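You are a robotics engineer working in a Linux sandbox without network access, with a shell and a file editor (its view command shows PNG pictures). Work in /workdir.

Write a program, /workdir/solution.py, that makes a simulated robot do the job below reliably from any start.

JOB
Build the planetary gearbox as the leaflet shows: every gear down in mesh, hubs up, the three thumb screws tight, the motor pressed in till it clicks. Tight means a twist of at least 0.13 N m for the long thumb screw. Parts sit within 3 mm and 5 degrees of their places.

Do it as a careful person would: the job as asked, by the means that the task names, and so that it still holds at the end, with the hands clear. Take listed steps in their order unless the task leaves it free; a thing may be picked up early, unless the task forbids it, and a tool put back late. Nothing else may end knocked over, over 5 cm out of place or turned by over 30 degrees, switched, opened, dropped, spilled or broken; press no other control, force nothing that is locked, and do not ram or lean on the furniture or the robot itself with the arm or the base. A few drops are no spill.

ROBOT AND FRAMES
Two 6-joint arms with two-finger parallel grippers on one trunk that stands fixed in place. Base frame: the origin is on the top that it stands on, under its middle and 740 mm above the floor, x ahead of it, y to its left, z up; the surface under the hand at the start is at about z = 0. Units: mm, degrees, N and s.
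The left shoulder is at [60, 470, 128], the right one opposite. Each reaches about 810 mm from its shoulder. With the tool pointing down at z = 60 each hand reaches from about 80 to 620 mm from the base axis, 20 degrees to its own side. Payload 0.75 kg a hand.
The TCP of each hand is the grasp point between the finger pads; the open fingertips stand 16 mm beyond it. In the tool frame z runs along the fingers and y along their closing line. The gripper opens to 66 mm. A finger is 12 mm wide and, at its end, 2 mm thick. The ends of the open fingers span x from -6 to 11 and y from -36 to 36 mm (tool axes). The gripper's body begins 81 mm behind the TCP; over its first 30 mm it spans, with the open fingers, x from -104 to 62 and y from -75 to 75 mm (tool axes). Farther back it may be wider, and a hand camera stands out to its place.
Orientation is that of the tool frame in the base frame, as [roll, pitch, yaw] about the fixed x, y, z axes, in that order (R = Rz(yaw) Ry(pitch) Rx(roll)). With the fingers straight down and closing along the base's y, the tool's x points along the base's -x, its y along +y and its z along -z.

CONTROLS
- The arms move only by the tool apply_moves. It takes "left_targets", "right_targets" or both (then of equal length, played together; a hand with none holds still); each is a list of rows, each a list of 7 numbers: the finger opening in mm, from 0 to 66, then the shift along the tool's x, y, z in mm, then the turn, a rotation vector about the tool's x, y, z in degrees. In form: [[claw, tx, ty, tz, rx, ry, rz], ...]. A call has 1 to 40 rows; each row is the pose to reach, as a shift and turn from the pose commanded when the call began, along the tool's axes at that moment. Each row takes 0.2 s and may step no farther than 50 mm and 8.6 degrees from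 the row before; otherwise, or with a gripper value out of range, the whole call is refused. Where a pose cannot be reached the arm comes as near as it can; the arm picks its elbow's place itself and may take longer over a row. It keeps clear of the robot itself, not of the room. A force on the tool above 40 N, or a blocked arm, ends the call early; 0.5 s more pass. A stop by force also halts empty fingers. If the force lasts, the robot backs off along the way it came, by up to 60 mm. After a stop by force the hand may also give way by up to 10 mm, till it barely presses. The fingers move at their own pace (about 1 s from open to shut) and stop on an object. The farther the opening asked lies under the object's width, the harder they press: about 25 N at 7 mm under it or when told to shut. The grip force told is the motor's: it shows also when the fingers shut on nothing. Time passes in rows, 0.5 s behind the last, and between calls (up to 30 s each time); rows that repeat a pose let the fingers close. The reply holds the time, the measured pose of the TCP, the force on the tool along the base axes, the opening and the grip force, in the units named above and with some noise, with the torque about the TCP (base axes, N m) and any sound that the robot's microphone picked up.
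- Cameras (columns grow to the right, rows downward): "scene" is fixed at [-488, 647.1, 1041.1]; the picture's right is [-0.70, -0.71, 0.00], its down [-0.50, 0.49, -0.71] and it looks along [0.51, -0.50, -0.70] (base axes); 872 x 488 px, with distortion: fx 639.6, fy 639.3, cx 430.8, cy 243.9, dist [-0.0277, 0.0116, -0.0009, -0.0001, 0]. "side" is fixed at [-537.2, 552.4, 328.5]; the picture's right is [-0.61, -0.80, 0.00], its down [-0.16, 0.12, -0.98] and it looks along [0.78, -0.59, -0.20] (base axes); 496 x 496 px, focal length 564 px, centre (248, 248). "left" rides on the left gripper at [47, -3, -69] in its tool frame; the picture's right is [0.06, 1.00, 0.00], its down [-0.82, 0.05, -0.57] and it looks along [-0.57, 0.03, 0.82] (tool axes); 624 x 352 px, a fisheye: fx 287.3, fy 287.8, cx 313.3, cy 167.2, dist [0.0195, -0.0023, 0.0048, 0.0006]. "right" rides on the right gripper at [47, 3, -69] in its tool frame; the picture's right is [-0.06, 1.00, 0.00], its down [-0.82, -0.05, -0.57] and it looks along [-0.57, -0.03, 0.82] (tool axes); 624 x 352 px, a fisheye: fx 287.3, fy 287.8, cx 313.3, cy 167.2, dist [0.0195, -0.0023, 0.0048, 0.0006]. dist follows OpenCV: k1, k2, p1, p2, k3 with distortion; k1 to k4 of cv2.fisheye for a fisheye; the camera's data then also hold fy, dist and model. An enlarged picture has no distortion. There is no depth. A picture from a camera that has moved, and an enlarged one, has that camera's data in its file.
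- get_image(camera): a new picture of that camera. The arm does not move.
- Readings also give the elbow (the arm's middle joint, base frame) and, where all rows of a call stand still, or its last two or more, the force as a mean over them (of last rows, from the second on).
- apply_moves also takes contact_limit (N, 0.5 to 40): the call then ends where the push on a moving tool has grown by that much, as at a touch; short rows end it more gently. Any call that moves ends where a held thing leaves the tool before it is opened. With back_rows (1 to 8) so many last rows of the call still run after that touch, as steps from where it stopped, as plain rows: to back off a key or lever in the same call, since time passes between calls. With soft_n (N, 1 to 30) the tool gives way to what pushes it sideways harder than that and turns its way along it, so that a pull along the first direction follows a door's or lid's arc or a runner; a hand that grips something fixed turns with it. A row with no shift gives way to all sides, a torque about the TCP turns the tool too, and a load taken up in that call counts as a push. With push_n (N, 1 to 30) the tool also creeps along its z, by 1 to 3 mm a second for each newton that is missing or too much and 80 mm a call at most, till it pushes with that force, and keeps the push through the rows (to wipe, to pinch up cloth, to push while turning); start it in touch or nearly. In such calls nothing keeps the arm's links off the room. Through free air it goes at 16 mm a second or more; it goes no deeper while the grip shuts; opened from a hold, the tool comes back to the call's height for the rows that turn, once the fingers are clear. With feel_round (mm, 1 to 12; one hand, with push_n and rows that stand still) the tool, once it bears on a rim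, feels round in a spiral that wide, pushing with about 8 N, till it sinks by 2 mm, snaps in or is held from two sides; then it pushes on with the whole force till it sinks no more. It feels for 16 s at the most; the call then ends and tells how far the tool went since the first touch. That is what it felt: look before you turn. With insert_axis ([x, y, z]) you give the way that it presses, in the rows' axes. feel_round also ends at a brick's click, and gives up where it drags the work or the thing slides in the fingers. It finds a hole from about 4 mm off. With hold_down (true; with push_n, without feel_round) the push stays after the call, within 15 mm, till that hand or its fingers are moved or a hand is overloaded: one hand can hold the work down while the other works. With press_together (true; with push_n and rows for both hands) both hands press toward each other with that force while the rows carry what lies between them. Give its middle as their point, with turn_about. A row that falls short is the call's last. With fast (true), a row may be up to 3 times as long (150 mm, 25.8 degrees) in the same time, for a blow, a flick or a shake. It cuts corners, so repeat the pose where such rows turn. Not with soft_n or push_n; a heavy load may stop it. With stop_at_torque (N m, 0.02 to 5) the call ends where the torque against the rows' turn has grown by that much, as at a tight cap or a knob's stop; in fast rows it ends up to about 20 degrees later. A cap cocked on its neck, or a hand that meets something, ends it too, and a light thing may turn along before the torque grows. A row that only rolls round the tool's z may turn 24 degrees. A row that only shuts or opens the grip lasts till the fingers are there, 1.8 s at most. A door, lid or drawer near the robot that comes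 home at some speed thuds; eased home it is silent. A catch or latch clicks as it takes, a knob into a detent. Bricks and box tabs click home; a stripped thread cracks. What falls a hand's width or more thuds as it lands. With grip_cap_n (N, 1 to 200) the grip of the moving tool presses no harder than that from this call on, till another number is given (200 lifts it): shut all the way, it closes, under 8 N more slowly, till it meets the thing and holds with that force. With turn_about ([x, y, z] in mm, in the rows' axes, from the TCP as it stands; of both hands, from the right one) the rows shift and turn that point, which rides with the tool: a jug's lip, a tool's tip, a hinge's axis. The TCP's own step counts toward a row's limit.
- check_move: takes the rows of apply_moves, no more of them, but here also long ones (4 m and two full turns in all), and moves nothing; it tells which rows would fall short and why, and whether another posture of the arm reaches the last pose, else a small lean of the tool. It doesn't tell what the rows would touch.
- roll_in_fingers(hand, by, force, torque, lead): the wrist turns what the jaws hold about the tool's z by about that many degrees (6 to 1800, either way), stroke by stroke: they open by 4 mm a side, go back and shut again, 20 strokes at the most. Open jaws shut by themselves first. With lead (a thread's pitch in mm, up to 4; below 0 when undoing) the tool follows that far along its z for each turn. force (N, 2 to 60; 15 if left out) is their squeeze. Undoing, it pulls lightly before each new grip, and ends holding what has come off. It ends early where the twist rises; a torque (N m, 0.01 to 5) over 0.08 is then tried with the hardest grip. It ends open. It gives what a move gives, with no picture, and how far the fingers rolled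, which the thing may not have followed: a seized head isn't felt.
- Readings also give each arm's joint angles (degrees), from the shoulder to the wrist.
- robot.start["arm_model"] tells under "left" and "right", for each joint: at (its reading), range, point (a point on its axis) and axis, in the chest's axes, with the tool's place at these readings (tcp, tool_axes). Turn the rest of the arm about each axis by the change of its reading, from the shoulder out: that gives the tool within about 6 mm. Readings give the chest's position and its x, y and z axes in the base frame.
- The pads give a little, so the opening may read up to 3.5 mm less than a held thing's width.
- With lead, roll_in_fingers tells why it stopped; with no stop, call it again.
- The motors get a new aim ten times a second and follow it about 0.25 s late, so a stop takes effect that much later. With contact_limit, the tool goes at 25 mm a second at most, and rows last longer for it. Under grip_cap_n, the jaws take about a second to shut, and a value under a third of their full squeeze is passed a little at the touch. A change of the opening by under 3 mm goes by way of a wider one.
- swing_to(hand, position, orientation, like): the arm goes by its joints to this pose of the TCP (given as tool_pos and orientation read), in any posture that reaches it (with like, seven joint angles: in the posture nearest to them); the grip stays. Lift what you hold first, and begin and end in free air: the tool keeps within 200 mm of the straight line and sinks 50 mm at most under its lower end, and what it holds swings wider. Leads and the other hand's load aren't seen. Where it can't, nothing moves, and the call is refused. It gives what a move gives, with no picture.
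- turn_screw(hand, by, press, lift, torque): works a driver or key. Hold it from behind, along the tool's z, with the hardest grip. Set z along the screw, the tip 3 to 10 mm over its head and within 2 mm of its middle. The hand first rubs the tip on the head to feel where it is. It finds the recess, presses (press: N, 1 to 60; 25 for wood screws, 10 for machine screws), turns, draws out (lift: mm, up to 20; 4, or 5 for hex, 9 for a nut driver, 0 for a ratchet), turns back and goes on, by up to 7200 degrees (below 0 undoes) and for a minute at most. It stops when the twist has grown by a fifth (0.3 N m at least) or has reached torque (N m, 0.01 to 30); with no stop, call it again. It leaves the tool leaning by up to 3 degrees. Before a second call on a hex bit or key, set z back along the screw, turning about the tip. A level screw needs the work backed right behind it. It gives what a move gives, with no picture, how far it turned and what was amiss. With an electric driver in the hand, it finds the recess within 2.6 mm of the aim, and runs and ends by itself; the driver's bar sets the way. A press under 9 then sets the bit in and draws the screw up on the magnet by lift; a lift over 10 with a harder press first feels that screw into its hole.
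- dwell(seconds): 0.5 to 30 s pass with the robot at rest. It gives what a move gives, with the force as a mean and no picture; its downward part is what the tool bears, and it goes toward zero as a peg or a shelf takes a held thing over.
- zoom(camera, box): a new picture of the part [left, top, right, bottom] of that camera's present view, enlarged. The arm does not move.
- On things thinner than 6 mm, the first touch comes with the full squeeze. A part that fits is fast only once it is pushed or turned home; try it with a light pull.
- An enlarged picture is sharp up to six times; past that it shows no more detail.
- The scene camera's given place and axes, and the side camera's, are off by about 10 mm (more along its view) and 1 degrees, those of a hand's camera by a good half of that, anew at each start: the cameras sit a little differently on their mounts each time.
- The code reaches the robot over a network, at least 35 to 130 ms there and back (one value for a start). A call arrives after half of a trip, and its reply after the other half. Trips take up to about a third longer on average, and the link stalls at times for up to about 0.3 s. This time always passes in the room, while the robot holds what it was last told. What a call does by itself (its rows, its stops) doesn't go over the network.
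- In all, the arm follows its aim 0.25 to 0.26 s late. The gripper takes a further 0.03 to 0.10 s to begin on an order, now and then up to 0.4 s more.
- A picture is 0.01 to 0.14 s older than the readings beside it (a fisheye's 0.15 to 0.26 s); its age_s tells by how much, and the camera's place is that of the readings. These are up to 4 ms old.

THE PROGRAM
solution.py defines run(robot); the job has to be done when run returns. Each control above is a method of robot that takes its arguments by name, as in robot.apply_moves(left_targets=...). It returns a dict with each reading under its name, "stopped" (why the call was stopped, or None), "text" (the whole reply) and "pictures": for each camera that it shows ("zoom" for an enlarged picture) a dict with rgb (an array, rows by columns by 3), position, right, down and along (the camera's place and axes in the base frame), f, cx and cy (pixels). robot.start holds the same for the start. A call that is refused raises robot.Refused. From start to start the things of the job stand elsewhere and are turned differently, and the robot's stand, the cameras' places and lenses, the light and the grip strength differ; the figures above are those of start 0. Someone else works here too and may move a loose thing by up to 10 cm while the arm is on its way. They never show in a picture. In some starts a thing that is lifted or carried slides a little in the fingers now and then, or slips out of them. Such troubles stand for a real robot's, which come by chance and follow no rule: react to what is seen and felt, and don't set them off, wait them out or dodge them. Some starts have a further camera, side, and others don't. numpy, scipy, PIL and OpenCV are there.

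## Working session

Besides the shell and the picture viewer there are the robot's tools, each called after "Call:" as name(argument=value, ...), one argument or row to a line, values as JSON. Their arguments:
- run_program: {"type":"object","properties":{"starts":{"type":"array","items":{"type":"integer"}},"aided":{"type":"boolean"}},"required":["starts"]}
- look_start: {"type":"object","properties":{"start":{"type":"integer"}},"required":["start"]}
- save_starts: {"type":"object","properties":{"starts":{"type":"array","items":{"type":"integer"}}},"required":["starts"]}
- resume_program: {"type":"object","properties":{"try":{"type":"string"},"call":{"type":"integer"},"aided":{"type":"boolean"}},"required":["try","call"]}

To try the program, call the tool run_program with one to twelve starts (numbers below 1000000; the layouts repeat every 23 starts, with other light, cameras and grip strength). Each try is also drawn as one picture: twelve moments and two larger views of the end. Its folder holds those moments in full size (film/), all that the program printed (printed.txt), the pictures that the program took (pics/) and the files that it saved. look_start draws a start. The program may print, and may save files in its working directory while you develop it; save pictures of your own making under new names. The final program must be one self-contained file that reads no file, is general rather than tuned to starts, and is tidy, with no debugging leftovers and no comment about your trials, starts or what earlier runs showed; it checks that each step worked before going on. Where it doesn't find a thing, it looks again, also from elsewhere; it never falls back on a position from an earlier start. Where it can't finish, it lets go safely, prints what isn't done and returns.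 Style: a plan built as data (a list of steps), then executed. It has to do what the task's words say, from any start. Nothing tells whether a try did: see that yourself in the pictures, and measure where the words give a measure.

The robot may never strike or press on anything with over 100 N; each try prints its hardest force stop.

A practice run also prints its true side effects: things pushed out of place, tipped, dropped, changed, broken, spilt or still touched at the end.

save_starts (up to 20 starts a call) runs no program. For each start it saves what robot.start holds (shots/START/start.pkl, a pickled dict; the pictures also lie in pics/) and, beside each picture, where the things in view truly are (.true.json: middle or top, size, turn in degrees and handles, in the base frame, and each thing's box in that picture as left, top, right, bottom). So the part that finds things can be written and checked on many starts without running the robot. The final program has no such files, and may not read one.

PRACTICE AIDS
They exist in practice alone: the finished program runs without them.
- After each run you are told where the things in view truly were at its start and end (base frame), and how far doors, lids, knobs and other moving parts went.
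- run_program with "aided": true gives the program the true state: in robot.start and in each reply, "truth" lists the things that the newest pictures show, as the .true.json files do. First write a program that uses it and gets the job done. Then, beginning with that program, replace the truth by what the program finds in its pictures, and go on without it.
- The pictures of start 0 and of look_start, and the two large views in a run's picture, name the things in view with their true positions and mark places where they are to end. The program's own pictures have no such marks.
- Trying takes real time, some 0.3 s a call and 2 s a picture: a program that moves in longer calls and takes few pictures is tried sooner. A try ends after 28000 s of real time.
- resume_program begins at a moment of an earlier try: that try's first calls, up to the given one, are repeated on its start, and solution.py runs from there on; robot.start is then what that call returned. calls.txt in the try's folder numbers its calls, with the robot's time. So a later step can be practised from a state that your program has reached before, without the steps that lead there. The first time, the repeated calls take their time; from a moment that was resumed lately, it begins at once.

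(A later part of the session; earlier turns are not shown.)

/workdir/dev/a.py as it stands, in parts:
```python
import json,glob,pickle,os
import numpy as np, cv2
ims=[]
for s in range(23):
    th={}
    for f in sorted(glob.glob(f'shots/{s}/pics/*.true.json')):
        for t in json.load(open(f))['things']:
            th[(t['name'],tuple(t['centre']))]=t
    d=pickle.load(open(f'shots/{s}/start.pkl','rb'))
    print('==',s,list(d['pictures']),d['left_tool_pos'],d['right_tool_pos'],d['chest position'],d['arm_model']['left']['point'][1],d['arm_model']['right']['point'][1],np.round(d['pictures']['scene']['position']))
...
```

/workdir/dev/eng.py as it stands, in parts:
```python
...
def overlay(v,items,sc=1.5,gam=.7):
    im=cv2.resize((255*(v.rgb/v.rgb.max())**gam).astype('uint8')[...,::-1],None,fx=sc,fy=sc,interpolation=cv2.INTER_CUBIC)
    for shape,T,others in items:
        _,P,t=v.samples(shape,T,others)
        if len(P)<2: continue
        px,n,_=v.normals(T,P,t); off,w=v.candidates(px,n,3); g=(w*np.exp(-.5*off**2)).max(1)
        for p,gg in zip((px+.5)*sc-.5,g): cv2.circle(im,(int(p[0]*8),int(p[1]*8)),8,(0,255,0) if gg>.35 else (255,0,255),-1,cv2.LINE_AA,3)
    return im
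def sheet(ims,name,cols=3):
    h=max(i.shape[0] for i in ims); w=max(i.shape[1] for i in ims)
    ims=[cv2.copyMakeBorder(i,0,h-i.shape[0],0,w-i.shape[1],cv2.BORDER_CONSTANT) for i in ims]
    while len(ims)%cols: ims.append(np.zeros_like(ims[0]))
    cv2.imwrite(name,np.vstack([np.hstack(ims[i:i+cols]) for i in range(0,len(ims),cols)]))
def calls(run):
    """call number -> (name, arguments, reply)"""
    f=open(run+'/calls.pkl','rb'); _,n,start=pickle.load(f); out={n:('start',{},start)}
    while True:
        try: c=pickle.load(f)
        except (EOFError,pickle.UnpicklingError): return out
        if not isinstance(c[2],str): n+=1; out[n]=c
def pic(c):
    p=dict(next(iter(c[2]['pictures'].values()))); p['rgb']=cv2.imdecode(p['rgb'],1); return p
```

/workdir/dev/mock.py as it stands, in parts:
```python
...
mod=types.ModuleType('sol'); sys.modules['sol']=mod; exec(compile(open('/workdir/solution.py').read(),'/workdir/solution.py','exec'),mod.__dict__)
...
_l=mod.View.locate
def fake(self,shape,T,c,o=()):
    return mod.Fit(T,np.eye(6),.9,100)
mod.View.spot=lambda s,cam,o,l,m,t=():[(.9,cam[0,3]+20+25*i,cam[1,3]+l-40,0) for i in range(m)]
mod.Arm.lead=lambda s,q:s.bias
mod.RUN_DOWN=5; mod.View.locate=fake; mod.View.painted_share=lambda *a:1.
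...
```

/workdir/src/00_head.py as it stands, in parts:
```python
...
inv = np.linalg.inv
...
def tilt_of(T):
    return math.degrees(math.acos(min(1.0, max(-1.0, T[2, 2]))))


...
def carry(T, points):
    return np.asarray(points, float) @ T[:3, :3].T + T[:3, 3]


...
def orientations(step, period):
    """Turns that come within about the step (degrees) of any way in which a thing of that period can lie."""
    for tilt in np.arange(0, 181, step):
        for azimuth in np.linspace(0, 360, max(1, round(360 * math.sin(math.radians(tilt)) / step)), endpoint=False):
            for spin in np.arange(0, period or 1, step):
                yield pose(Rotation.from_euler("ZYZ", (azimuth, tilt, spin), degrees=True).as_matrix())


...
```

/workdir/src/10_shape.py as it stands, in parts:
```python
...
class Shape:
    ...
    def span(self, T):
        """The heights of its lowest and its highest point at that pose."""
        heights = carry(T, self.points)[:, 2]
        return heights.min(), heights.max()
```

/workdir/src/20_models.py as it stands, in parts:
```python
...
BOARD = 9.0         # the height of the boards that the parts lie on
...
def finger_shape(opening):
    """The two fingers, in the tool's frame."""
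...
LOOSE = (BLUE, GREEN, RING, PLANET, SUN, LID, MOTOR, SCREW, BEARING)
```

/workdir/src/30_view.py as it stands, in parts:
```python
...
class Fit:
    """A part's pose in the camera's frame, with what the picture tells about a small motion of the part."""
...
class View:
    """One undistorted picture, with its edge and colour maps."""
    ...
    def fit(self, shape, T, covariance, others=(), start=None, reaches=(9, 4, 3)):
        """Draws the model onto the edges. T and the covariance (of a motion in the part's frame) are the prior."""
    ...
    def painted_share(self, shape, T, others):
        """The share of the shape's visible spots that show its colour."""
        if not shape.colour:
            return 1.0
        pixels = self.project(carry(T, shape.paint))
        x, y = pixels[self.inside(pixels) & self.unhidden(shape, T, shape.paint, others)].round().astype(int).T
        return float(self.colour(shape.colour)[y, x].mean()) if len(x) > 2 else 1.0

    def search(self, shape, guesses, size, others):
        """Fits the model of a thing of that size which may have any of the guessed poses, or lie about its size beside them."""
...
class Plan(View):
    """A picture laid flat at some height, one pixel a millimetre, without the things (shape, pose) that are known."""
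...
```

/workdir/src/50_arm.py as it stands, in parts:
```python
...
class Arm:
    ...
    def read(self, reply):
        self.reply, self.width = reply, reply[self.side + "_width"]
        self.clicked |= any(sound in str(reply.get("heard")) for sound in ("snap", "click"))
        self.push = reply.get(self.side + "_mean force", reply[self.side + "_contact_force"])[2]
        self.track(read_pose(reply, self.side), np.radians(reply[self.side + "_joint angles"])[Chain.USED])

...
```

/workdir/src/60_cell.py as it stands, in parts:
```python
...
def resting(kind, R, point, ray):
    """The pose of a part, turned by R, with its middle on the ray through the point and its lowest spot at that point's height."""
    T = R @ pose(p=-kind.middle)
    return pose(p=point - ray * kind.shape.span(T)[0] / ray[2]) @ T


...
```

```bash
cd /workdir && python3 - <<'E'
import re
p='dev/mock.py'; s=open(p).read()
s=s.replace("mod.View.spot=lambda s,cam,o,l,m,t=():[(.9,cam[0,3]+20+25*i,cam[1,3]+l-40,0) for i in range(m)]",
"""import json
TRUE=json.load(open('/workdir/shots/0/pics/000_scene.true.json'))
NAMES={'stand':'stand','bearing':'bearing','blue carrier':'blue','green carrier':'green','ring gear':'ring','planet gear':'planet','sun gear':'sun','lid':'lid','motor':'motor','thumb screw':'screw'}
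def spot(s,o,m):
    k=[k for k in (mod.STAND,*mod.LOOSE) if k.outline is o][0]
    c=s.corner+260
    out=[(.9,*p[:2],0) for n,p in PL if NAMES[k.name] in n and np.hypot(*(np.array(p[:2])-c))<170]
    return out[:m+3]
mod.Plan.spot=spot""")
open(p,'w').write(s)
E
python3 -c "
import json;t=json.load(open('/workdir/shots/0/pics/000_scene.true.json'));print(type(t));
t=t if isinstance(t,list) else t.get('things',t)
for x in t: print(x)" | cut -c1-220; cat dev/tail.py dev/x_steps.py dev/build.py
```

```text
<class 'dict'>
{'name': 'gearbox stand', 'centre': [195.0, -3.0, 20.0], 'size': [140.0, 130.0, 40.0], 'yaw': -95.0, 'tilt': 0, 'foot_top_z': [0.0, 40.0], 'box': [385, 252, 472, 319]}
{'name': 'wide ball bearing', 'centre': [75.0, 140.0, 13.0], 'size': [28.0, 28.0, 8.0], 'yaw': -90.0, 'tilt': 0, 'foot_top_z': [9.0, 17.0], 'box': [412, 346, 426, 359]}
{'name': 'blue planet carrier', 'centre': [95.0, 330.0, 33.0], 'size': [58.0, 58.0, 48.0], 'yaw': -90.0, 'tilt': 0, 'foot_top_z': [9.0, 57.0], 'box': [318, 381, 351, 414]}
{'name': 'green planet carrier', 'centre': [95.0, 230.0, 29.0], 'size': [58.0, 58.0, 40.0], 'yaw': -90.0, 'tilt': 0, 'foot_top_z': [9.0, 49.0], 'box': [361, 352, 392, 382]}
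{'name': 'orange ring gear', 'centre': [230.0, 308.0, 23.0], 'size': [99.0, 98.0, 28.0], 'yaw': -90.0, 'tilt': 0, 'foot_top_z': [9.0, 37.0], 'box': [279, 334, 333, 382]}
{'name': 'yellow planet gear', 'centre': [123.0, -144.0, 18.0], 'size': [26.0, 26.0, 17.0], 'yaw': -94.0, 'tilt': 0, 'foot_top_z': [9.0, 26.0], 'box': [491, 260, 504, 271]}
{'name': 'yellow planet gear', 'centre': [119.0, -204.0, 18.0], 'size': [26.0, 26.0, 17.0], 'yaw': -87.0, 'tilt': 0, 'foot_top_z': [9.0, 26.0], 'box': [509, 247, 522, 259]}
{'name': 'yellow planet gear', 'centre': [115.0, -264.0, 18.0], 'size': [26.0, 26.0, 17.0], 'yaw': -80.0, 'tilt': 0, 'foot_top_z': [9.0, 26.0]}
{'name': 'orange ring gear', 'centre': [230.0, 172.0, 23.0], 'size': [99.0, 98.0, 28.0], 'yaw': -90.0, 'tilt': 0, 'foot_top_z': [9.0, 37.0], 'box': [335, 297, 385, 341]}
{'name': 'yellow planet gear', 'centre': [63.0, -140.0, 18.0], 'size': [26.0, 26.0, 17.0], 'yaw': -94.0, 'tilt': 0, 'foot_top_z': [9.0, 26.0]}
{'name': 'yellow planet gear', 'centre': [59.0, -200.0, 18.0], 'size': [26.0, 26.0, 17.0], 'yaw': -87.0, 'tilt': 0, 'foot_top_z': [9.0, 26.0], 'box': [533, 264, 542, 273]}
{'name': 'yellow planet gear', 'centre': [55.0, -260.0, 18.0], 'size': [26.0, 26.0, 17.0], 'yaw': -81.0, 'tilt': 0, 'foot_top_z': [9.0, 26.0], 'box': [548, 249, 560, 260]}
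{'name': 'red sun gear', 'centre': [137.0, 140.0, 24.0], 'size': [27.0, 27.0, 30.0], 'yaw': -90.0, 'tilt': 0, 'foot_top_z': [9.0, 39.0], 'box': [390, 324, 404, 341]}
{'name': 'grey gearbox lid', 'centre': [234.0, -188.0, 32.0], 'size': [100.0, 94.0, 45.0], 'yaw': -94.0, 'tilt': 0, 'foot_top_z': [9.0, 54.0], 'box': [459, 212, 501, 251]}
{'name': 'long thumb screw', 'centre': [180.0, -363.0, 63.0], 'size': [18.0, 18.0, 107.0], 'yaw': -94.0, 'tilt': 2, 'foot_top_z': [9.0, 116.0], 'box': [539, 172, 547, 196]}
{'name': 'long thumb screw', 'centre': [118.0, -359.0, 63.0], 'size': [18.0, 18.0, 107.0], 'yaw': -94.0, 'tilt': 0, 'foot_top_z': [9.0, 116.0], 'box': [560, 184, 566, 194]}


# ================================================================ development harness
import os, pickle, sys, time, traceback
np.set_printoptions(precision=2, suppress=True, linewidth=200)
DEV = dict(call=0, t=0.0, log=None, overlay=False, n=0, truth=None)


def log(*a):
    if DEV["log"] is None:
        DEV["log"] = open("log.txt", "w")
    print(f"[{DEV['call']} {DEV['t']:.0f}s]", *a, file=DEV["log"], flush=True)


class Recorder:
    def __init__(self, robot, first=0):
        self.robot, self.start, self.Refused = robot, robot.start, robot.Refused
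        self.file = open("calls.pkl", "wb")
        DEV["call"] = first
        pickle.dump(("start", first, dict(robot.start)), self.file)

    def __getattr__(self, name):
        def call(**k):
            try:
                reply = getattr(self.robot, name)(**k)
            except self.Refused as e:
                log("REFUSED", name, e)
                pickle.dump((name, k, str(e)), self.file); self.file.flush()
                raise
            DEV["call"] += 1
            DEV["t"] = reply.get("t", DEV["t"])
            slim = dict(reply)
            slim["pictures"] = {c: {**p, "rgb": cv2.imencode(".png", p["rgb"], [cv2.IMWRITE_PNG_COMPRESSION, 1])[1]} for c, p in reply.get("pictures", {}).items()}
            pickle.dump((name, k, slim), self.file); self.file.flush()
            note(name, k, reply)
            return reply
        return call


def note(name, k, reply):
    odd = {key: v for key, v in reply.items() if not key.startswith(("left_", "right_", "chest")) and key not in ("text", "t", "pictures", "truth") and v and "allow a turn" not in key}
    if odd and name not in ("zoom",):
        log("   *", name, str(odd)[:500])


class Dumper(pickle.Pickler):
    def persistent_id(self, obj):
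        if type(obj).__name__ in ("Recorder", "Replay"):
            return "robot"
        if isinstance(obj, (type, Kind)) or callable(obj):
            for name, value in globals().items():
                if value is obj and (isinstance(obj, Kind) or getattr(obj, "__module__", None) == Kind.__module__):
                    return name


def load_state(path, robot):
    class Loader(pickle.Unpickler):
        def persistent_load(self, name):
            return robot if name == "robot" else globals()[name]
    return Loader(open(path, "rb")).load()


def save_state(cell, index):
    with open(f"state_{index:02d}_{DEV['call']}.pkl", "wb") as f:
        Dumper(f).dump((cell, index, DEV["call"]))


def ypr(T):
    return f"{T[:3, 3]} yaw {yaw_of(T):.1f} tilt {np.degrees(turn_vector(flat(yaw=-yaw_of(T))[:3, :3] @ T[:3, :3]))[:2]}"


def overlay(v, shape, T, others, sc=1.0, gam=.7):
    im = cv2.resize((255 * (v.rgb / v.rgb.max()) ** gam).astype('uint8')[..., ::-1], None, fx=sc, fy=sc, interpolation=cv2.INTER_CUBIC)
    _, P, t = v.samples(shape, T, others)
    if len(P) > 1:
        px, n, _ = v.normals(T, P, t); off, w = v.candidates(px, n, 3); g = (w * np.exp(-.5 * off ** 2)).max(1)
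        for p, gg in zip((px + .5) * sc - .5, g):
            cv2.circle(im, (int(p[0] * 8), int(p[1] * 8)), 8, (0, 255, 0) if gg > .35 else (255, 0, 255), -1, cv2.LINE_AA, 3)
    return im


_locate = View.locate
def locate(self, shape, T, covariance, others=()):
    t0 = time.process_time()
    fit = _locate(self, shape, T, covariance, others)
    name = next((k.name for k in (STAND, *LOOSE) if k.shape is shape), "fingers")
    d = untwist(inv(T) @ fit.T)
    log(f"      fit {name}: {fit.score:.2f} n{fit.count} paint {self.painted_share(shape, fit.T, others):.1f} d {d[:3]} {np.degrees(d[3:])} "
        f"chi {math.sqrt(d @ np.linalg.solve(covariance, d)):.1f} f{self.f:.0f} {time.process_time() - t0:.1f}s")
    if DEV["overlay"] is True or DEV["overlay"] and DEV["overlay"][0] <= DEV["call"] <= DEV["overlay"][1]:
        os.makedirs("ov", exist_ok=True); DEV["n"] += 1
        cv2.imwrite(f"ov/{DEV['call']:04d}_{DEV['n']:03d}_{name.split()[0]}.jpg", overlay(self, shape, fit.T, others))
    return fit
View.locate = locate


def traced(cls, name, after=None):
    plain = getattr(cls, name)
    def call(self, *a, **k):
        try:
            out = plain(self, *a, **k)
        except Trouble as e:
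            if DEV.get("trouble") is not e:
                log("  TROUBLE in", name, ":", e)
            DEV["trouble"] = e
            raise
        if after:
            log(" ", name, after(self, out, *a, **k))
        return out
    setattr(cls, name, call)


def force(arm):
    return np.array(arm.reply.get(arm.side + "_mean force", arm.reply[arm.side + "_contact_force"]))

traced(Arm, "arrive", lambda arm, out, goal, *a, **k: f"  miss {arm.miss(goal)} turn {np.degrees(turn_vector(arm.place()[:3, :3] @ goal[:3, :3].T))} F {force(arm)}")
traced(Arm, "sink", lambda arm, out, depth, *a, **k: f"{depth:.1f} tips {carry(arm.place(), TIP)} F {force(arm)}")
traced(Arm, "grip", lambda arm, out, *a, **k: f"{a} width {arm.width} force {arm.reply[arm.side + '_grip_force']} tips {carry(arm.place(), TIP)} F {force(arm)}")
traced(Arm, "roll_to", lambda arm, out, *a, **k: f"{a} {out} q6 {math.degrees(arm.chain.q[5]):.1f} axis {carry(arm.place(), (0, 0, 16))} F {force(arm)} T {arm.reply[arm.side + '_torque'][2]} w {arm.width} g {arm.reply[arm.side + '_grip_force']}")
traced(Arm, "press", lambda arm, out, *a, **k: f"{a} tips {carry(arm.place(), TIP)} F {force(arm)}")
traced(Builder, "see_screw", lambda b, out, arm, screw: f"head in tool {carry(inv(arm.place()) @ screw.place(), (0, 0, 107))} in lid {b.belief.between(b.last(LID), screw)[0][:3, 3]}")
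for _name in ("pick", "insert", "tighten", "press_home", "fit_part", "look_at_work", "find", "find_work", "set_down", "survey", "scan"):
    traced(Builder, _name)
traced(Builder, "choose_grip", lambda b, out, arm, part, seat: f"w {out[0].width} lean in part {lean_of(out[1]):.0f} take {carry(part.place() @ out[1], TIP)} facing {facing_of(part.place() @ out[1]):.0f} lean {lean_of(part.place() @ out[1]):.0f} put facing {out[2]} cpu {time.process_time():.1f}")
traced(Builder, "recover", lambda b, out, seat: out)
traced(Builder, "sits", lambda b, out, *a: out)
traced(Cell, "travel", lambda cell, out, arm, goal, *a, **k: f"{arm.side} to {carry(goal, TIP)} yaw {yaw_of(goal @ DOWN):.0f} miss {arm.miss(goal)}")
traced(Cell, "survey", lambda cell, out, _: "".join(f"\n      {p.kind.name} {ypr(p.place())}" for p in cell.built + cell.loose))
traced(Cell, "gauge_camera", lambda cell, out, arm: f"{untwist(inv(arm.mount) @ arm.camera.local) * [1, 1, 1, 57.3, 57.3, 57.3]}")
traced(Cell, "gauge_arm", lambda cell, out, arm: f"{np.degrees(arm.chain.errors)} cam {untwist(inv(arm.mount) @ arm.camera.local) * [1, 1, 1, 57.3, 57.3, 57.3]} stand {ypr(cell.stand.place())}")


VIEWS = []
_picture = Arm.picture
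def picture(self, *a, **k):
    view = _picture(self, *a, **k)
    view.record = dict(call=DEV["call"], side=self.side, camera=self.camera.place(), tool=self.place(), width=self.width, fits=[],
                       held=self.held.kind.name if self.held else None)
    VIEWS.append(view.record)
    return view
Arm.picture = picture

_observe = Cell.observe
def observe(self, arm, view, part, *a, **k):
    seen = _observe(self, arm, view, part, *a, **k)
    names = {id(kind.shape): kind.name for kind in (STAND, *LOOSE)}
    view.record["fits"].append(dict(kind=part.kind.name, slot=part.slots.start, seen=seen, held=part is arm.held, built=part in self.built,
                                    T=inv(arm.camera.place()) @ part.place(), camera=arm.camera.place(), stand=self.stand.place() if self.stand else None,
                                    others=[(names.get(id(o[0]), "other"), *o[1:]) for o in self.screens(arm, part.place(), part)]))
    return seen
Cell.observe = observe


def finish():
    pickle.dump(VIEWS, open("views.pkl", "wb"))

_offset = Builder.offset
def offset(self, part, seat):
    out = _offset(self, part, seat)
    text = f"{part.kind.name} {out[0]} tilt {out[1]:.1f} turn {wrap(yaw_of(self.belief.between(self.last(seat.on), part)[0]) - yaw_of(self.poses_in(seat)[0]), seat.kind.shape.period or 1):.1f}"
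    if DEV.get("offset") != text:
        log("  offset", text)
    DEV["offset"] = text
    return out
Builder.offset = offset
traced(Builder, "inspect", lambda b, out, arm: f"width {arm.width} tips in part {carry(inv(arm.held.local), TIP)} {ypr(DOWN @ arm.held.local)}")
traced(Builder, "resight", lambda b, out, arm, part: ypr(part.place()))
plain_run, plain_carry_out, plain_init = run, Builder.carry_out, Builder.__init__
FULL = list(PLAN)
def carry_out(cell, act, seat):
    index = next(i for i, step in enumerate(FULL) if step[1] is act and step[2] is seat)
    save_state(cell, index)
    log("=====", index, FULL[index][0], "real", round(time.time() - DEV["t0"]))
    try:
        return plain_carry_out(cell, act, seat)
    except Exception:
        log(traceback.format_exc())
        raise
Builder.carry_out = carry_out


def run(robot):
    DEV["t0"] = time.time()
    resume, first = globals().get("RESUME"), 0
    robot = Recorder(robot, int(resume.split("_")[-1][:-4]) if resume else 0)
    if resume:
        cell, first, _ = load_state(resume, robot)
        first = globals().get("FIRST", first)
        cell.__dict__.update(globals().get("PATCH", {}))
        Builder.__init__ = lambda self, robot: self.__dict__.update(cell.__dict__)
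    PLAN[:] = [step for i, step in enumerate(FULL) if first <= i < globals().get("LAST", 99) and i not in globals().get("SKIP", ())]
    try:
        plain_run(robot)
    finally:
        finish()
    log("END real", round(time.time() - DEV["t0"]))
    print("cpu", round(time.process_time()))
"""build.py [final | dev [extra.py ...]]: writes solution.py"""
import sys,glob
text='\n'.join(open(f).read() for f in sorted(glob.glob('/workdir/src/*.py')))
if sys.argv[1]!='final':
    text+=open('/workdir/dev/tail.py').read()+''.join('\n'+open(f).read() for f in sys.argv[2:])
import os
out=os.environ.get('OUT','/workdir/solution.py')
compile(text,out,'exec'); open(out,'w').write(text); print(out,len(text.splitlines()),'lines')
```

```bash
cd /workdir && python3 - <<'E'
p='dev/mock.py'; s=open(p).read()
s=s.replace("TRUE=json.load(open('/workdir/shots/0/pics/000_scene.true.json'))","""PL=[('stand',(195,-3)),('bearing',(75,140)),('blue',(95,330)),('green',(95,230)),('ring',(230,308)),('ring',(230,172)),('sun',(137,140)),('lid',(234,-188)),
 ('motor',(250,-330)),('screw',(180,-363)),('screw',(118,-359)),('screw',(56,-355))]+[('planet',(x+4*i,-260+60*i)) for x in (55,115) for i in range(3)]""")
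s=s.replace("""def fake(self,shape,T,c,o=()):
    return mod.Fit(T,np.eye(6),.9,100)""","""def fake(self,shape,T,c,o=()):
    return mod.Fit(T,np.eye(6),.9,100)
mod.Plan.__init__=lambda s,view,camera,level,known:setattr(s,'corner',camera[:2, 3] + camera[:2, 2] * (level - camera[2, 3]) / camera[2, 2]-260)
mod.View.__init__=lambda s,p:setattr(s,'f',p['f'])""")
open(p,'w').write(s)
E
python3 dev/build.py dev dev/x_steps.py && time python3 dev/mock.py; grep -c . /tmp/mock/log.txt; grep "TROUBLE\|choose_grip\|=====" /tmp/mock/log.txt | cut -c1-200
```

```text
/workdir/solution.py 2090 lines
Stopped: no bearing is to be seen.
Not done: finding the stand and the parts; the bearing into the stand; the blue carrier into the bearing; the lower ring gear onto the stand; planet gear 1 onto the blue carrier; planet gear 2 onto the blue carrier; planet gear 3 onto the blue carrier; the green carrier between the planets; the upper ring gear onto the lower; planet gear 4 onto the green carrier; planet gear 5 onto the green carrier; planet gear 6 onto the green carrier; the sun gear between the planets; the lid onto the ring gears; thumb screw 1 through the lid; thumb screw 2 through the lid; thumb screw 3 through the lid; thumb screw 1 tight; thumb screw 2 tight; thumb screw 3 tight; the motor into the lid; the motor pressed home
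cpu 21
ok
497
[0 0s] ===== 0 finding the stand and the parts real 0
[100 0s]   TROUBLE in find : no bearing is to be seen
[184 0s]   TROUBLE in find : no bearing is to be seen
[268 0s]   TROUBLE in find : no bearing is to be seen
[352 0s]   TROUBLE in find : no bearing is to be seen
[436 0s]   TROUBLE in find : no bearing is to be seen
[520 0s]   TROUBLE in find : no bearing is to be seen
[604 0s]   TROUBLE in find : no bearing is to be seen
[688 0s]   TROUBLE in find : no bearing is to be seen
[772 0s]   TROUBLE in find : no bearing is to be seen
[856 0s]   TROUBLE in find : no bearing is to be seen
real	0m20.048s
user	0m20.780s
sys	0m0.188s
```

```bash
cd /workdir && sed -i 's/if NAMES\[k.name\] in n and/if NAMES[k.name]==n and/' dev/mock.py && time python3 dev/mock.py | cut -c1-300; grep -c . /tmp/mock/log.txt; grep "TROUBLE\|choose_grip\|=====" /tmp/mock/log.txt | cut -c1-200
```

```text
The gearbox is built.
cpu 17
ok
433
[0 0s] ===== 0 finding the stand and the parts real 0
[62 0s] ===== 1 the bearing into the stand real 2
[65 0s]   choose_grip w 28 lean in part 0 take [ 75.  140.   12.4] facing -15 lean 0 put facing -15.000000000000282 cpu 3.0
[84 0s] ===== 2 the blue carrier into the bearing real 2
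[86 0s]   choose_grip w 57.8 lean in part 0 take [ 95. 330.  33.] facing -15 lean 0 put facing 44.999999999999716 cpu 3.6
[106 0s] ===== 3 the lower ring gear onto the stand real 3
[108 0s]   choose_grip w 8.5 lean in part 0 take [249.15 205.17  28.5 ] facing -30 lean 0 put facing -30.00000000000026 cpu 4.3
[127 0s] ===== 4 planet gear 1 onto the blue carrier real 3
[130 0s]   choose_grip w 15 lean in part 0 take [ 123.  -140.    18.8] facing 15 lean 0 put facing -5.044218595483391e-13 cpu 5.1
[150 0s] ===== 5 planet gear 2 onto the blue carrier real 4
[152 0s]   choose_grip w 15 lean in part 0 take [  63.  -140.    18.8] facing 15 lean 0 put facing -4.4803696193968514e-13 cpu 5.8
[172 0s] ===== 6 planet gear 3 onto the blue carrier real 4
[174 0s]   choose_grip w 15 lean in part 0 take [ 119.  -200.    18.8] facing 15 lean 0 put facing -4.5346650840434615e-13 cpu 6.5
[194 0s] ===== 7 the green carrier between the planets real 5
[197 0s]   choose_grip w 57.8 lean in part 0 take [ 95.  230.   27.6] facing -15 lean 0 put facing 45.00000000000019 cpu 7.3
[216 0s] ===== 8 the upper ring gear onto the lower real 5
[218 0s]   choose_grip w 8.5 lean in part 0 take [249.15 341.17  28.5 ] facing -30 lean 0 put facing -30.00000000000034 cpu 7.9
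[237 0s] ===== 9 planet gear 4 onto the green carrier real 6
[240 0s]   choose_grip w 15 lean in part 0 take [  59.  -200.    18.8] facing 15 lean 0 put facing -1.180357690002568e-12 cpu 8.7
[260 0s] ===== 10 planet gear 5 onto the green carrier real 6
[262 0s]   choose_grip w 15 lean in part 0 take [ 115.  -260.    18.8] facing 15 lean 0 put facing -1.1756129959115425e-12 cpu 9.5
[282 0s] ===== 11 planet gear 6 onto the green carrier real 7
[284 0s]   choose_grip w 15 lean in part 0 take [  55.  -260.    18.8] facing 0 lean 0 put facing 14.999999999998838 cpu 10.2
[304 0s] ===== 12 the sun gear between the planets real 7
[307 0s]   choose_grip w 15 lean in part 0 take [137. 140.  28.] facing -15 lean 0 put facing -14.999999999998705 cpu 11.1
[326 0s] ===== 13 the lid onto the ring gears real 8
[329 0s]   choose_grip w 48.7 lean in part 0 take [ 234.  -188.    44.5] facing 0 lean 0 put facing -3.3221937783191863e-13 cpu 11.8
[348 0s] ===== 14 thumb screw 1 through the lid real 8
[350 0s]   choose_grip w 17.8 lean in part 25 take [ 180.74 -364.28  103.13] facing -60 lean 25 put facing 4.285714285714113 cpu 12.5
[372 0s] ===== 15 thumb screw 2 through the lid real 9
[374 0s]   choose_grip w 17.8 lean in part 25 take [ 118.74 -360.28  103.13] facing -60 lean 25 put facing 17.142857142856947 cpu 13.3
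[396 0s] ===== 16 thumb screw 3 through the lid real 10
[398 0s]   choose_grip w 17.8 lean in part 25 take [  57.28 -355.74  103.13] facing -30 lean 25 put facing 8.571428571428358 cpu 14.1
[420 0s] ===== 17 thumb screw 1 tight real 10
[434 0s] ===== 18 thumb screw 2 tight real 10
[451 0s] ===== 19 thumb screw 3 tight real 11
[468 0s] ===== 20 the motor into the lid real 11
[470 0s]   choose_grip w 42 lean in part 0 take [ 250. -330.   62.] facing 0 lean 0 put facing -1.9141935123301192e-13 cpu 15.5
[492 0s] ===== 21 the motor pressed home real 11
real	0m12.138s
user	0m16.482s
sys	0m0.111s
```

```bash
cd /workdir && cat dev/eng.py dev/show.py dev/lg.sh; ls runs | tail -30 | tr '\n' ' '; for k in 28 57.8 8.5 15 48.7 17.8 42; do :; done; grep -h "  grip (" runs/024_start*/log.txt | awk '{print $4,$6}' | sort | uniq -c | awk '{print $2,$3}' | python3 -c "
import sys,collections
d=collections.defaultdict(list)
for l in sys.stdin:
    a,b=l.split(); 
    try: d[a].append(float(b))
    except: pass
for k,v in d.items(): print(k,min(v),max(v),len(v))" | head -40
```

```text
import pickle,glob,sys,time,json,os,types
for f in sorted(glob.glob('/workdir/src/[0-5]*.py')): exec(open(f).read())
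np.set_printoptions(precision=2,suppress=True,linewidth=200)
campose=camera_pose
KINDS={k.name:k for k in (STAND,*LOOSE)}
def overlay(v,items,sc=1.5,gam=.7):
    im=cv2.resize((255*(v.rgb/v.rgb.max())**gam).astype('uint8')[...,::-1],None,fx=sc,fy=sc,interpolation=cv2.INTER_CUBIC)
    for shape,T,others in items:
        _,P,t=v.samples(shape,T,others)
        if len(P)<2: continue
        px,n,_=v.normals(T,P,t); off,w=v.candidates(px,n,3); g=(w*np.exp(-.5*off**2)).max(1)
        for p,gg in zip((px+.5)*sc-.5,g): cv2.circle(im,(int(p[0]*8),int(p[1]*8)),8,(0,255,0) if gg>.35 else (255,0,255),-1,cv2.LINE_AA,3)
    return im
def sheet(ims,name,cols=3):
    h=max(i.shape[0] for i in ims); w=max(i.shape[1] for i in ims)
    ims=[cv2.copyMakeBorder(i,0,h-i.shape[0],0,w-i.shape[1],cv2.BORDER_CONSTANT) for i in ims]
    while len(ims)%cols: ims.append(np.zeros_like(ims[0]))
    cv2.imwrite(name,np.vstack([np.hstack(ims[i:i+cols]) for i in range(0,len(ims),cols)]))
def calls(run):
    """call number -> (name, arguments, reply)"""
    f=open(run+'/calls.pkl','rb'); _,n,start=pickle.load(f); out={n:('start',{},start)}
    while True:
        try: c=pickle.load(f)
        except (EOFError,pickle.UnpicklingError): return out
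        if not isinstance(c[2],str): n+=1; out[n]=c
def pic(c):
    p=dict(next(iter(c[2]['pictures'].values()))); p['rgb']=cv2.imdecode(p['rgb'],1); return p
"""show.py RUN call [call ...]: the pictures of these calls with the models as they were believed after the fits."""
exec(open('/workdir/dev/eng.py').read())
run='runs/'+sys.argv[1]; C=calls(run); V={v['call']:v for v in pickle.load(open(run+'/views.pkl','rb'))}; ims=[]
for n in map(int,sys.argv[2:]):
    v=V[abs(n)]; items=[]
    for f in v['fits'] if n>0 else []:
        others=[(finger_shape(round(v['width'])),*f['others'][0][1:])]+[(KINDS[o[0]].shape,*o[1:]) for o in f['others'][1:] if o[0] in KINDS]
        items.append((KINDS[f['kind']].shape,f['T'],others))
    im=overlay(View(pic(C[abs(n)])),items,sc=float(os.environ.get('SC',1))); cv2.putText(im,str(n),(5,20),0,.6,(0,255,255),2); ims.append(im)
sheet(ims,'view/m1.png',min(3,len(ims)))
#!/bin/bash
# lg.sh RUN from to [extra grep -v]
grep -v "fit ring\|fit stand\|check_move${4:+\\|$4}" /workdir/runs/$1/log.txt | awk -v a=$2 -v b=$3 '{n=substr($1,2)+0; if (n>=a && n<=b) print}' | cut -c1-${W:-170}
018_start1 019_start1 020_start1 021_start1 022_start1 023_start10 023_start11 023_start12 023_start13 023_start14 023_start15 023_start16 023_start17 023_start18 023_start19 023_start8 023_start9 024_start20 024_start21 024_start22 024_start23 024_start24 024_start25 024_start26 024_start27 024_start28 024_start29 024_start30 024_start31 025_start0 (-3.5,) 7.0 7.4 5
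(14.5,) 13.9 15.0 5
(16,) 26.4 26.6 3
(21,) 19.7 21.8 16
(23.3,) 23.0 23.7 7
(23.8,) 23.2 24.4 10
(3,) 13.3 14.0 8
(30,) 41.4 41.8 5
(34,) 32.4 34.5 8
(36.7,) 47.4 47.7 4
(45.8,) 56.0 57.0 8
(46,) 45.9 46.1 3
(48,) 47.5 47.7 3
(5.800000000000001,) 16.0 16.6 6
(54.7,) 54.0 55.1 7
(62,) 61.9 62.2 4
(63.8,) 63.2 64.4 10
```

```bash
cd /workdir && python3 dev/show.py 023_start13 -112 -116 -118 -160 -161 -165 2>&1 | tail -3; python3 -c "
from PIL import Image; print(Image.open('/workdir/view/m1.png').size)"
```

```text
(1872, 1248)
```

View /workdir/view/m1.png

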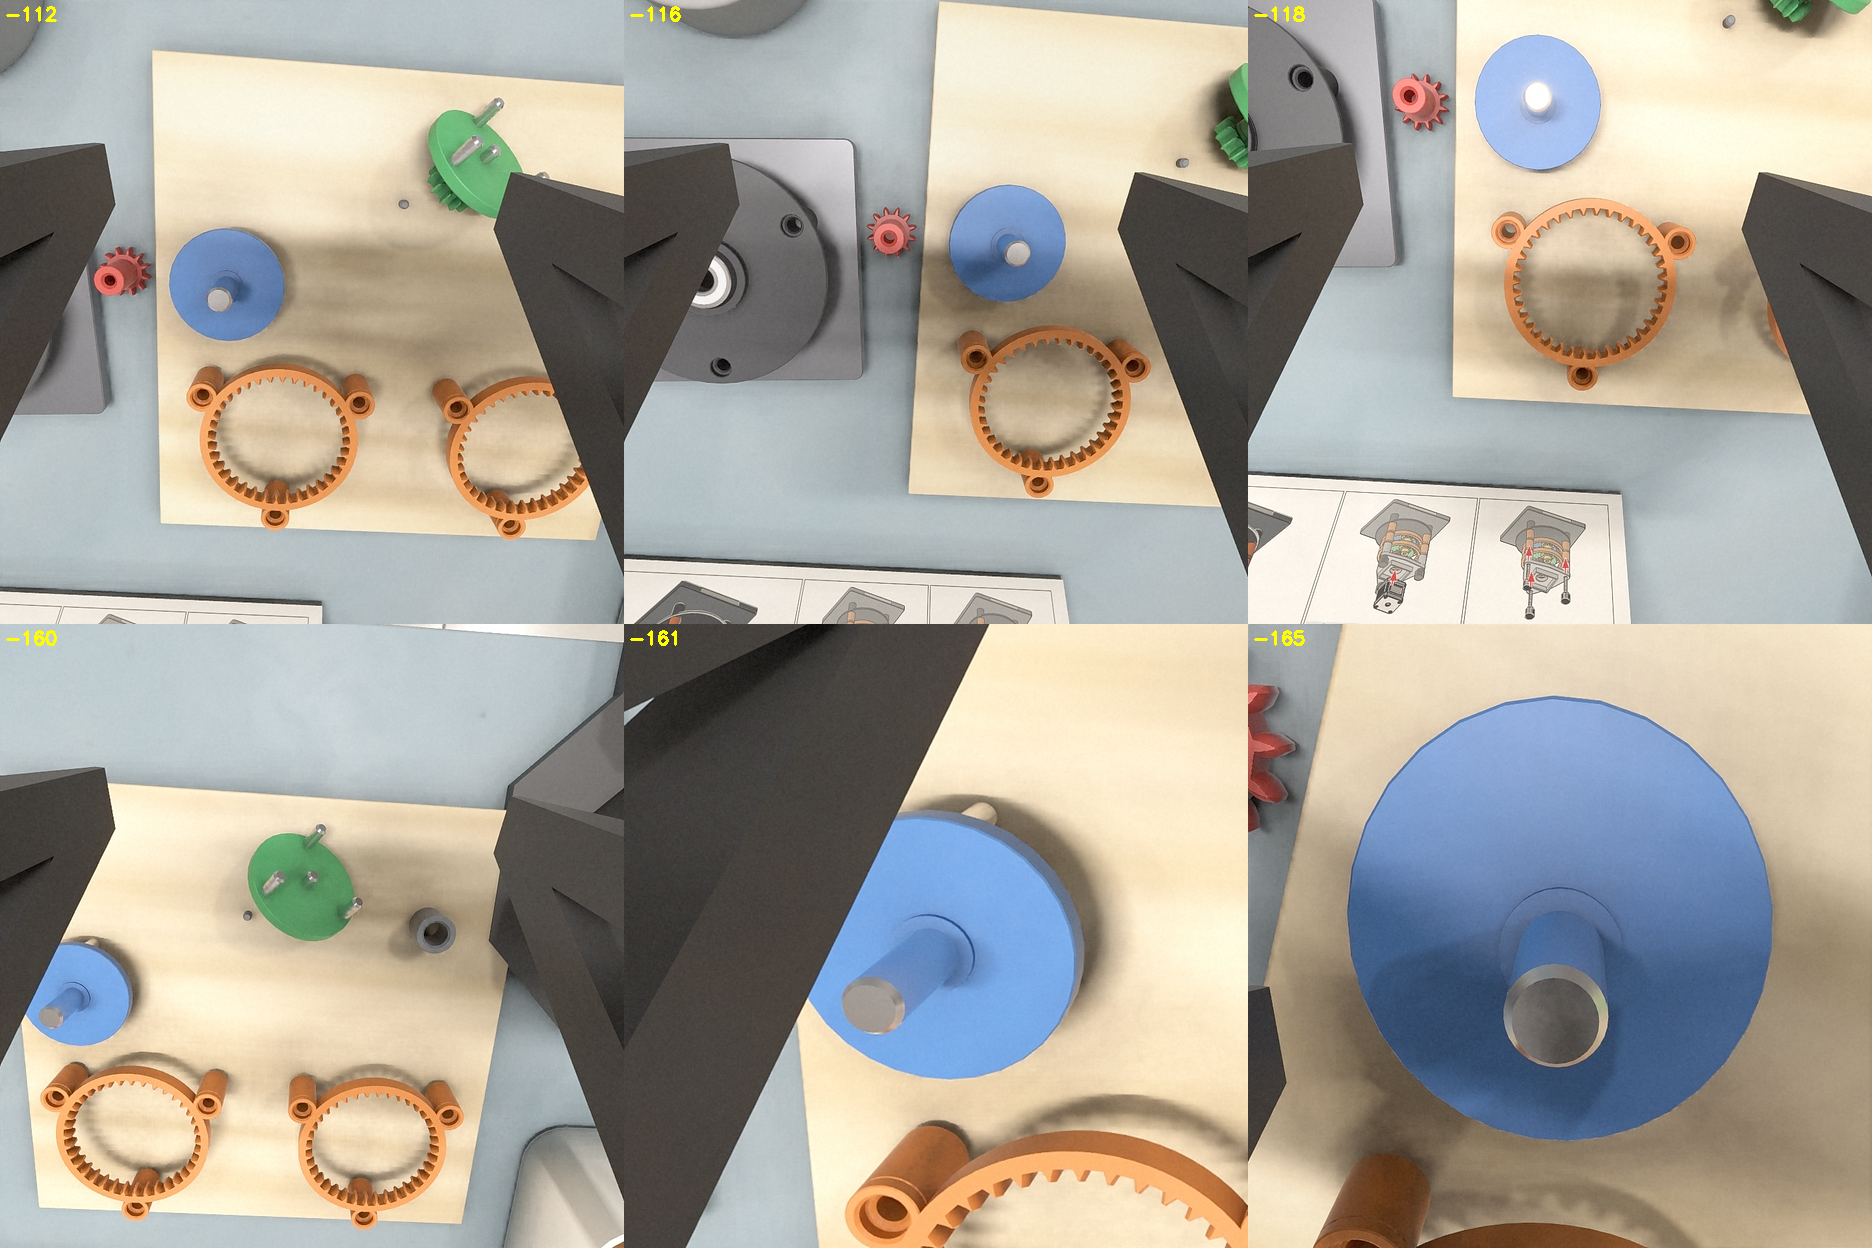

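```bash
cd /workdir && cat > dev/srch.py <<'E'
"""srch.py RUN call kind x y [...]: any-way-up search round a table point, in a saved picture"""
exec(open('/workdir/dev/eng.py').read())
exec(open('/workdir/src/60_cell.py').read())
run='runs/'+sys.argv[1]; C=calls(run); V={v['call']:v for v in pickle.load(open(run+'/views.pkl','rb'))}; ims=[]
a=sys.argv[2:]
for i in range(0,len(a),4):
    n=int(a[i]); kind=[k for k in LOOSE if k.name.startswith(a[i+1])][0]; v=V[n]; view=View(pic(C[n])); cam=v['camera']; back=inv(cam)
    others=[(finger_shape(round(v['width'])),back@v['tool'],1.5)]
    t0=time.time()
    heaps=Plan(view,cam,BOARD+10,[o[:2] for o in others]).heaps(kind.shape.colour,kind.size,4)
    print(n,kind.name,'heaps',np.array(heaps).round(2).tolist())
    point=np.array([*(heaps[0][1:] if a[i+2]=='-' else map(float,a[i+2:i+4])),BOARD+10.])
    ray=point-cam[:3,3]; foot=point+ray*(BOARD/2-point[2])/ray[2]
    guesses=[back@resting(kind,R,foot,ray) for R in orientations(15,kind.shape.period)]
    t1=time.time(); fit=view.search(kind.shape,guesses,kind.size,others); T=cam@fit.T
    print('  ',len(guesses),'guesses score %.2f n %d tilt %.0f'%(fit.score,fit.count,tilt_of(T)),carry(T,kind.middle),'span',np.round(kind.shape.span(T),1),'paint',view.painted_share(kind.shape,fit.T,others),'t %.1f %.1f'%(t1-t0,time.time()-t1))
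    ims.append(overlay(view,[(kind.shape,fit.T,others)],sc=1))
sheet(ims,'view/m1.png',min(3,len(ims)))
E
python3 dev/srch.py 023_start13 165 blue - - 160 green - - 112 green - - 116 blue - - 116 sun - - 118 blue - -
```

```text
165 blue carrier heaps [[0.44, 132.51, 141.55], [0.07, 163.51, 98.55], [0.07, 130.51, 194.55], [0.04, 84.51, 164.55]]
   1472 guesses score 0.65 n 296 tilt 180 [138.95 143.4   33.54] span [ 9.4 57.3] paint 1.0 t 0.1 3.0
160 green carrier heaps [[0.0, -159.08, 8.21], [0.0, -159.08, 8.21], [0.0, -159.08, 8.21], [0.0, -159.08, 8.21]]
   1472 guesses score 0.00 n 0 tilt 0 [-155.15   13.46   24.5 ] span [ 4.5 44.5] paint 1.0 t 0.1 0.8
112 green carrier heaps [[0.22, 60.73, 257.57], [0.03, 74.73, 304.57], [0.02, 50.73, 209.57], [0.02, 98.73, 226.57]]
   1472 guesses score 0.39 n 509 tilt 50 [ 72.52 260.26  32.23] span [ 9.7 61.8] paint 0.8571428656578064 t 0.1 7.0
116 blue carrier heaps [[0.0, -81.82, -149.5], [0.0, -81.82, -149.5], [0.0, -81.82, -149.5], [0.0, -81.82, -149.5]]
   1472 guesses score 0.00 n 0 tilt 0 [ -75.15 -140.69   28.2 ] span [ 4.5 52.2] paint 1.0 t 0.1 0.5
116 sun gear heaps [[0.0, -81.82, -149.5], [0.0, -81.82, -149.5], [0.0, -81.82, -149.5], [0.0, -81.82, -149.5]]
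   368 guesses score 0.00 n 0 tilt 0 [ -81.35 -148.87   19.65] span [ 4.5 34.8] paint 1.0 t 0.0 0.2
118 blue carrier heaps [[0.0, -19.44, -100.09], [0.0, -19.44, -100.09], [0.0, -19.44, -100.09], [0.0, -19.44, -100.09]]
   1472 guesses score 0.00 n 0 tilt 0 [-12.85 -91.36  28.2 ] span [ 4.5 52.2] paint 1.0 t 0.1 0.5
```

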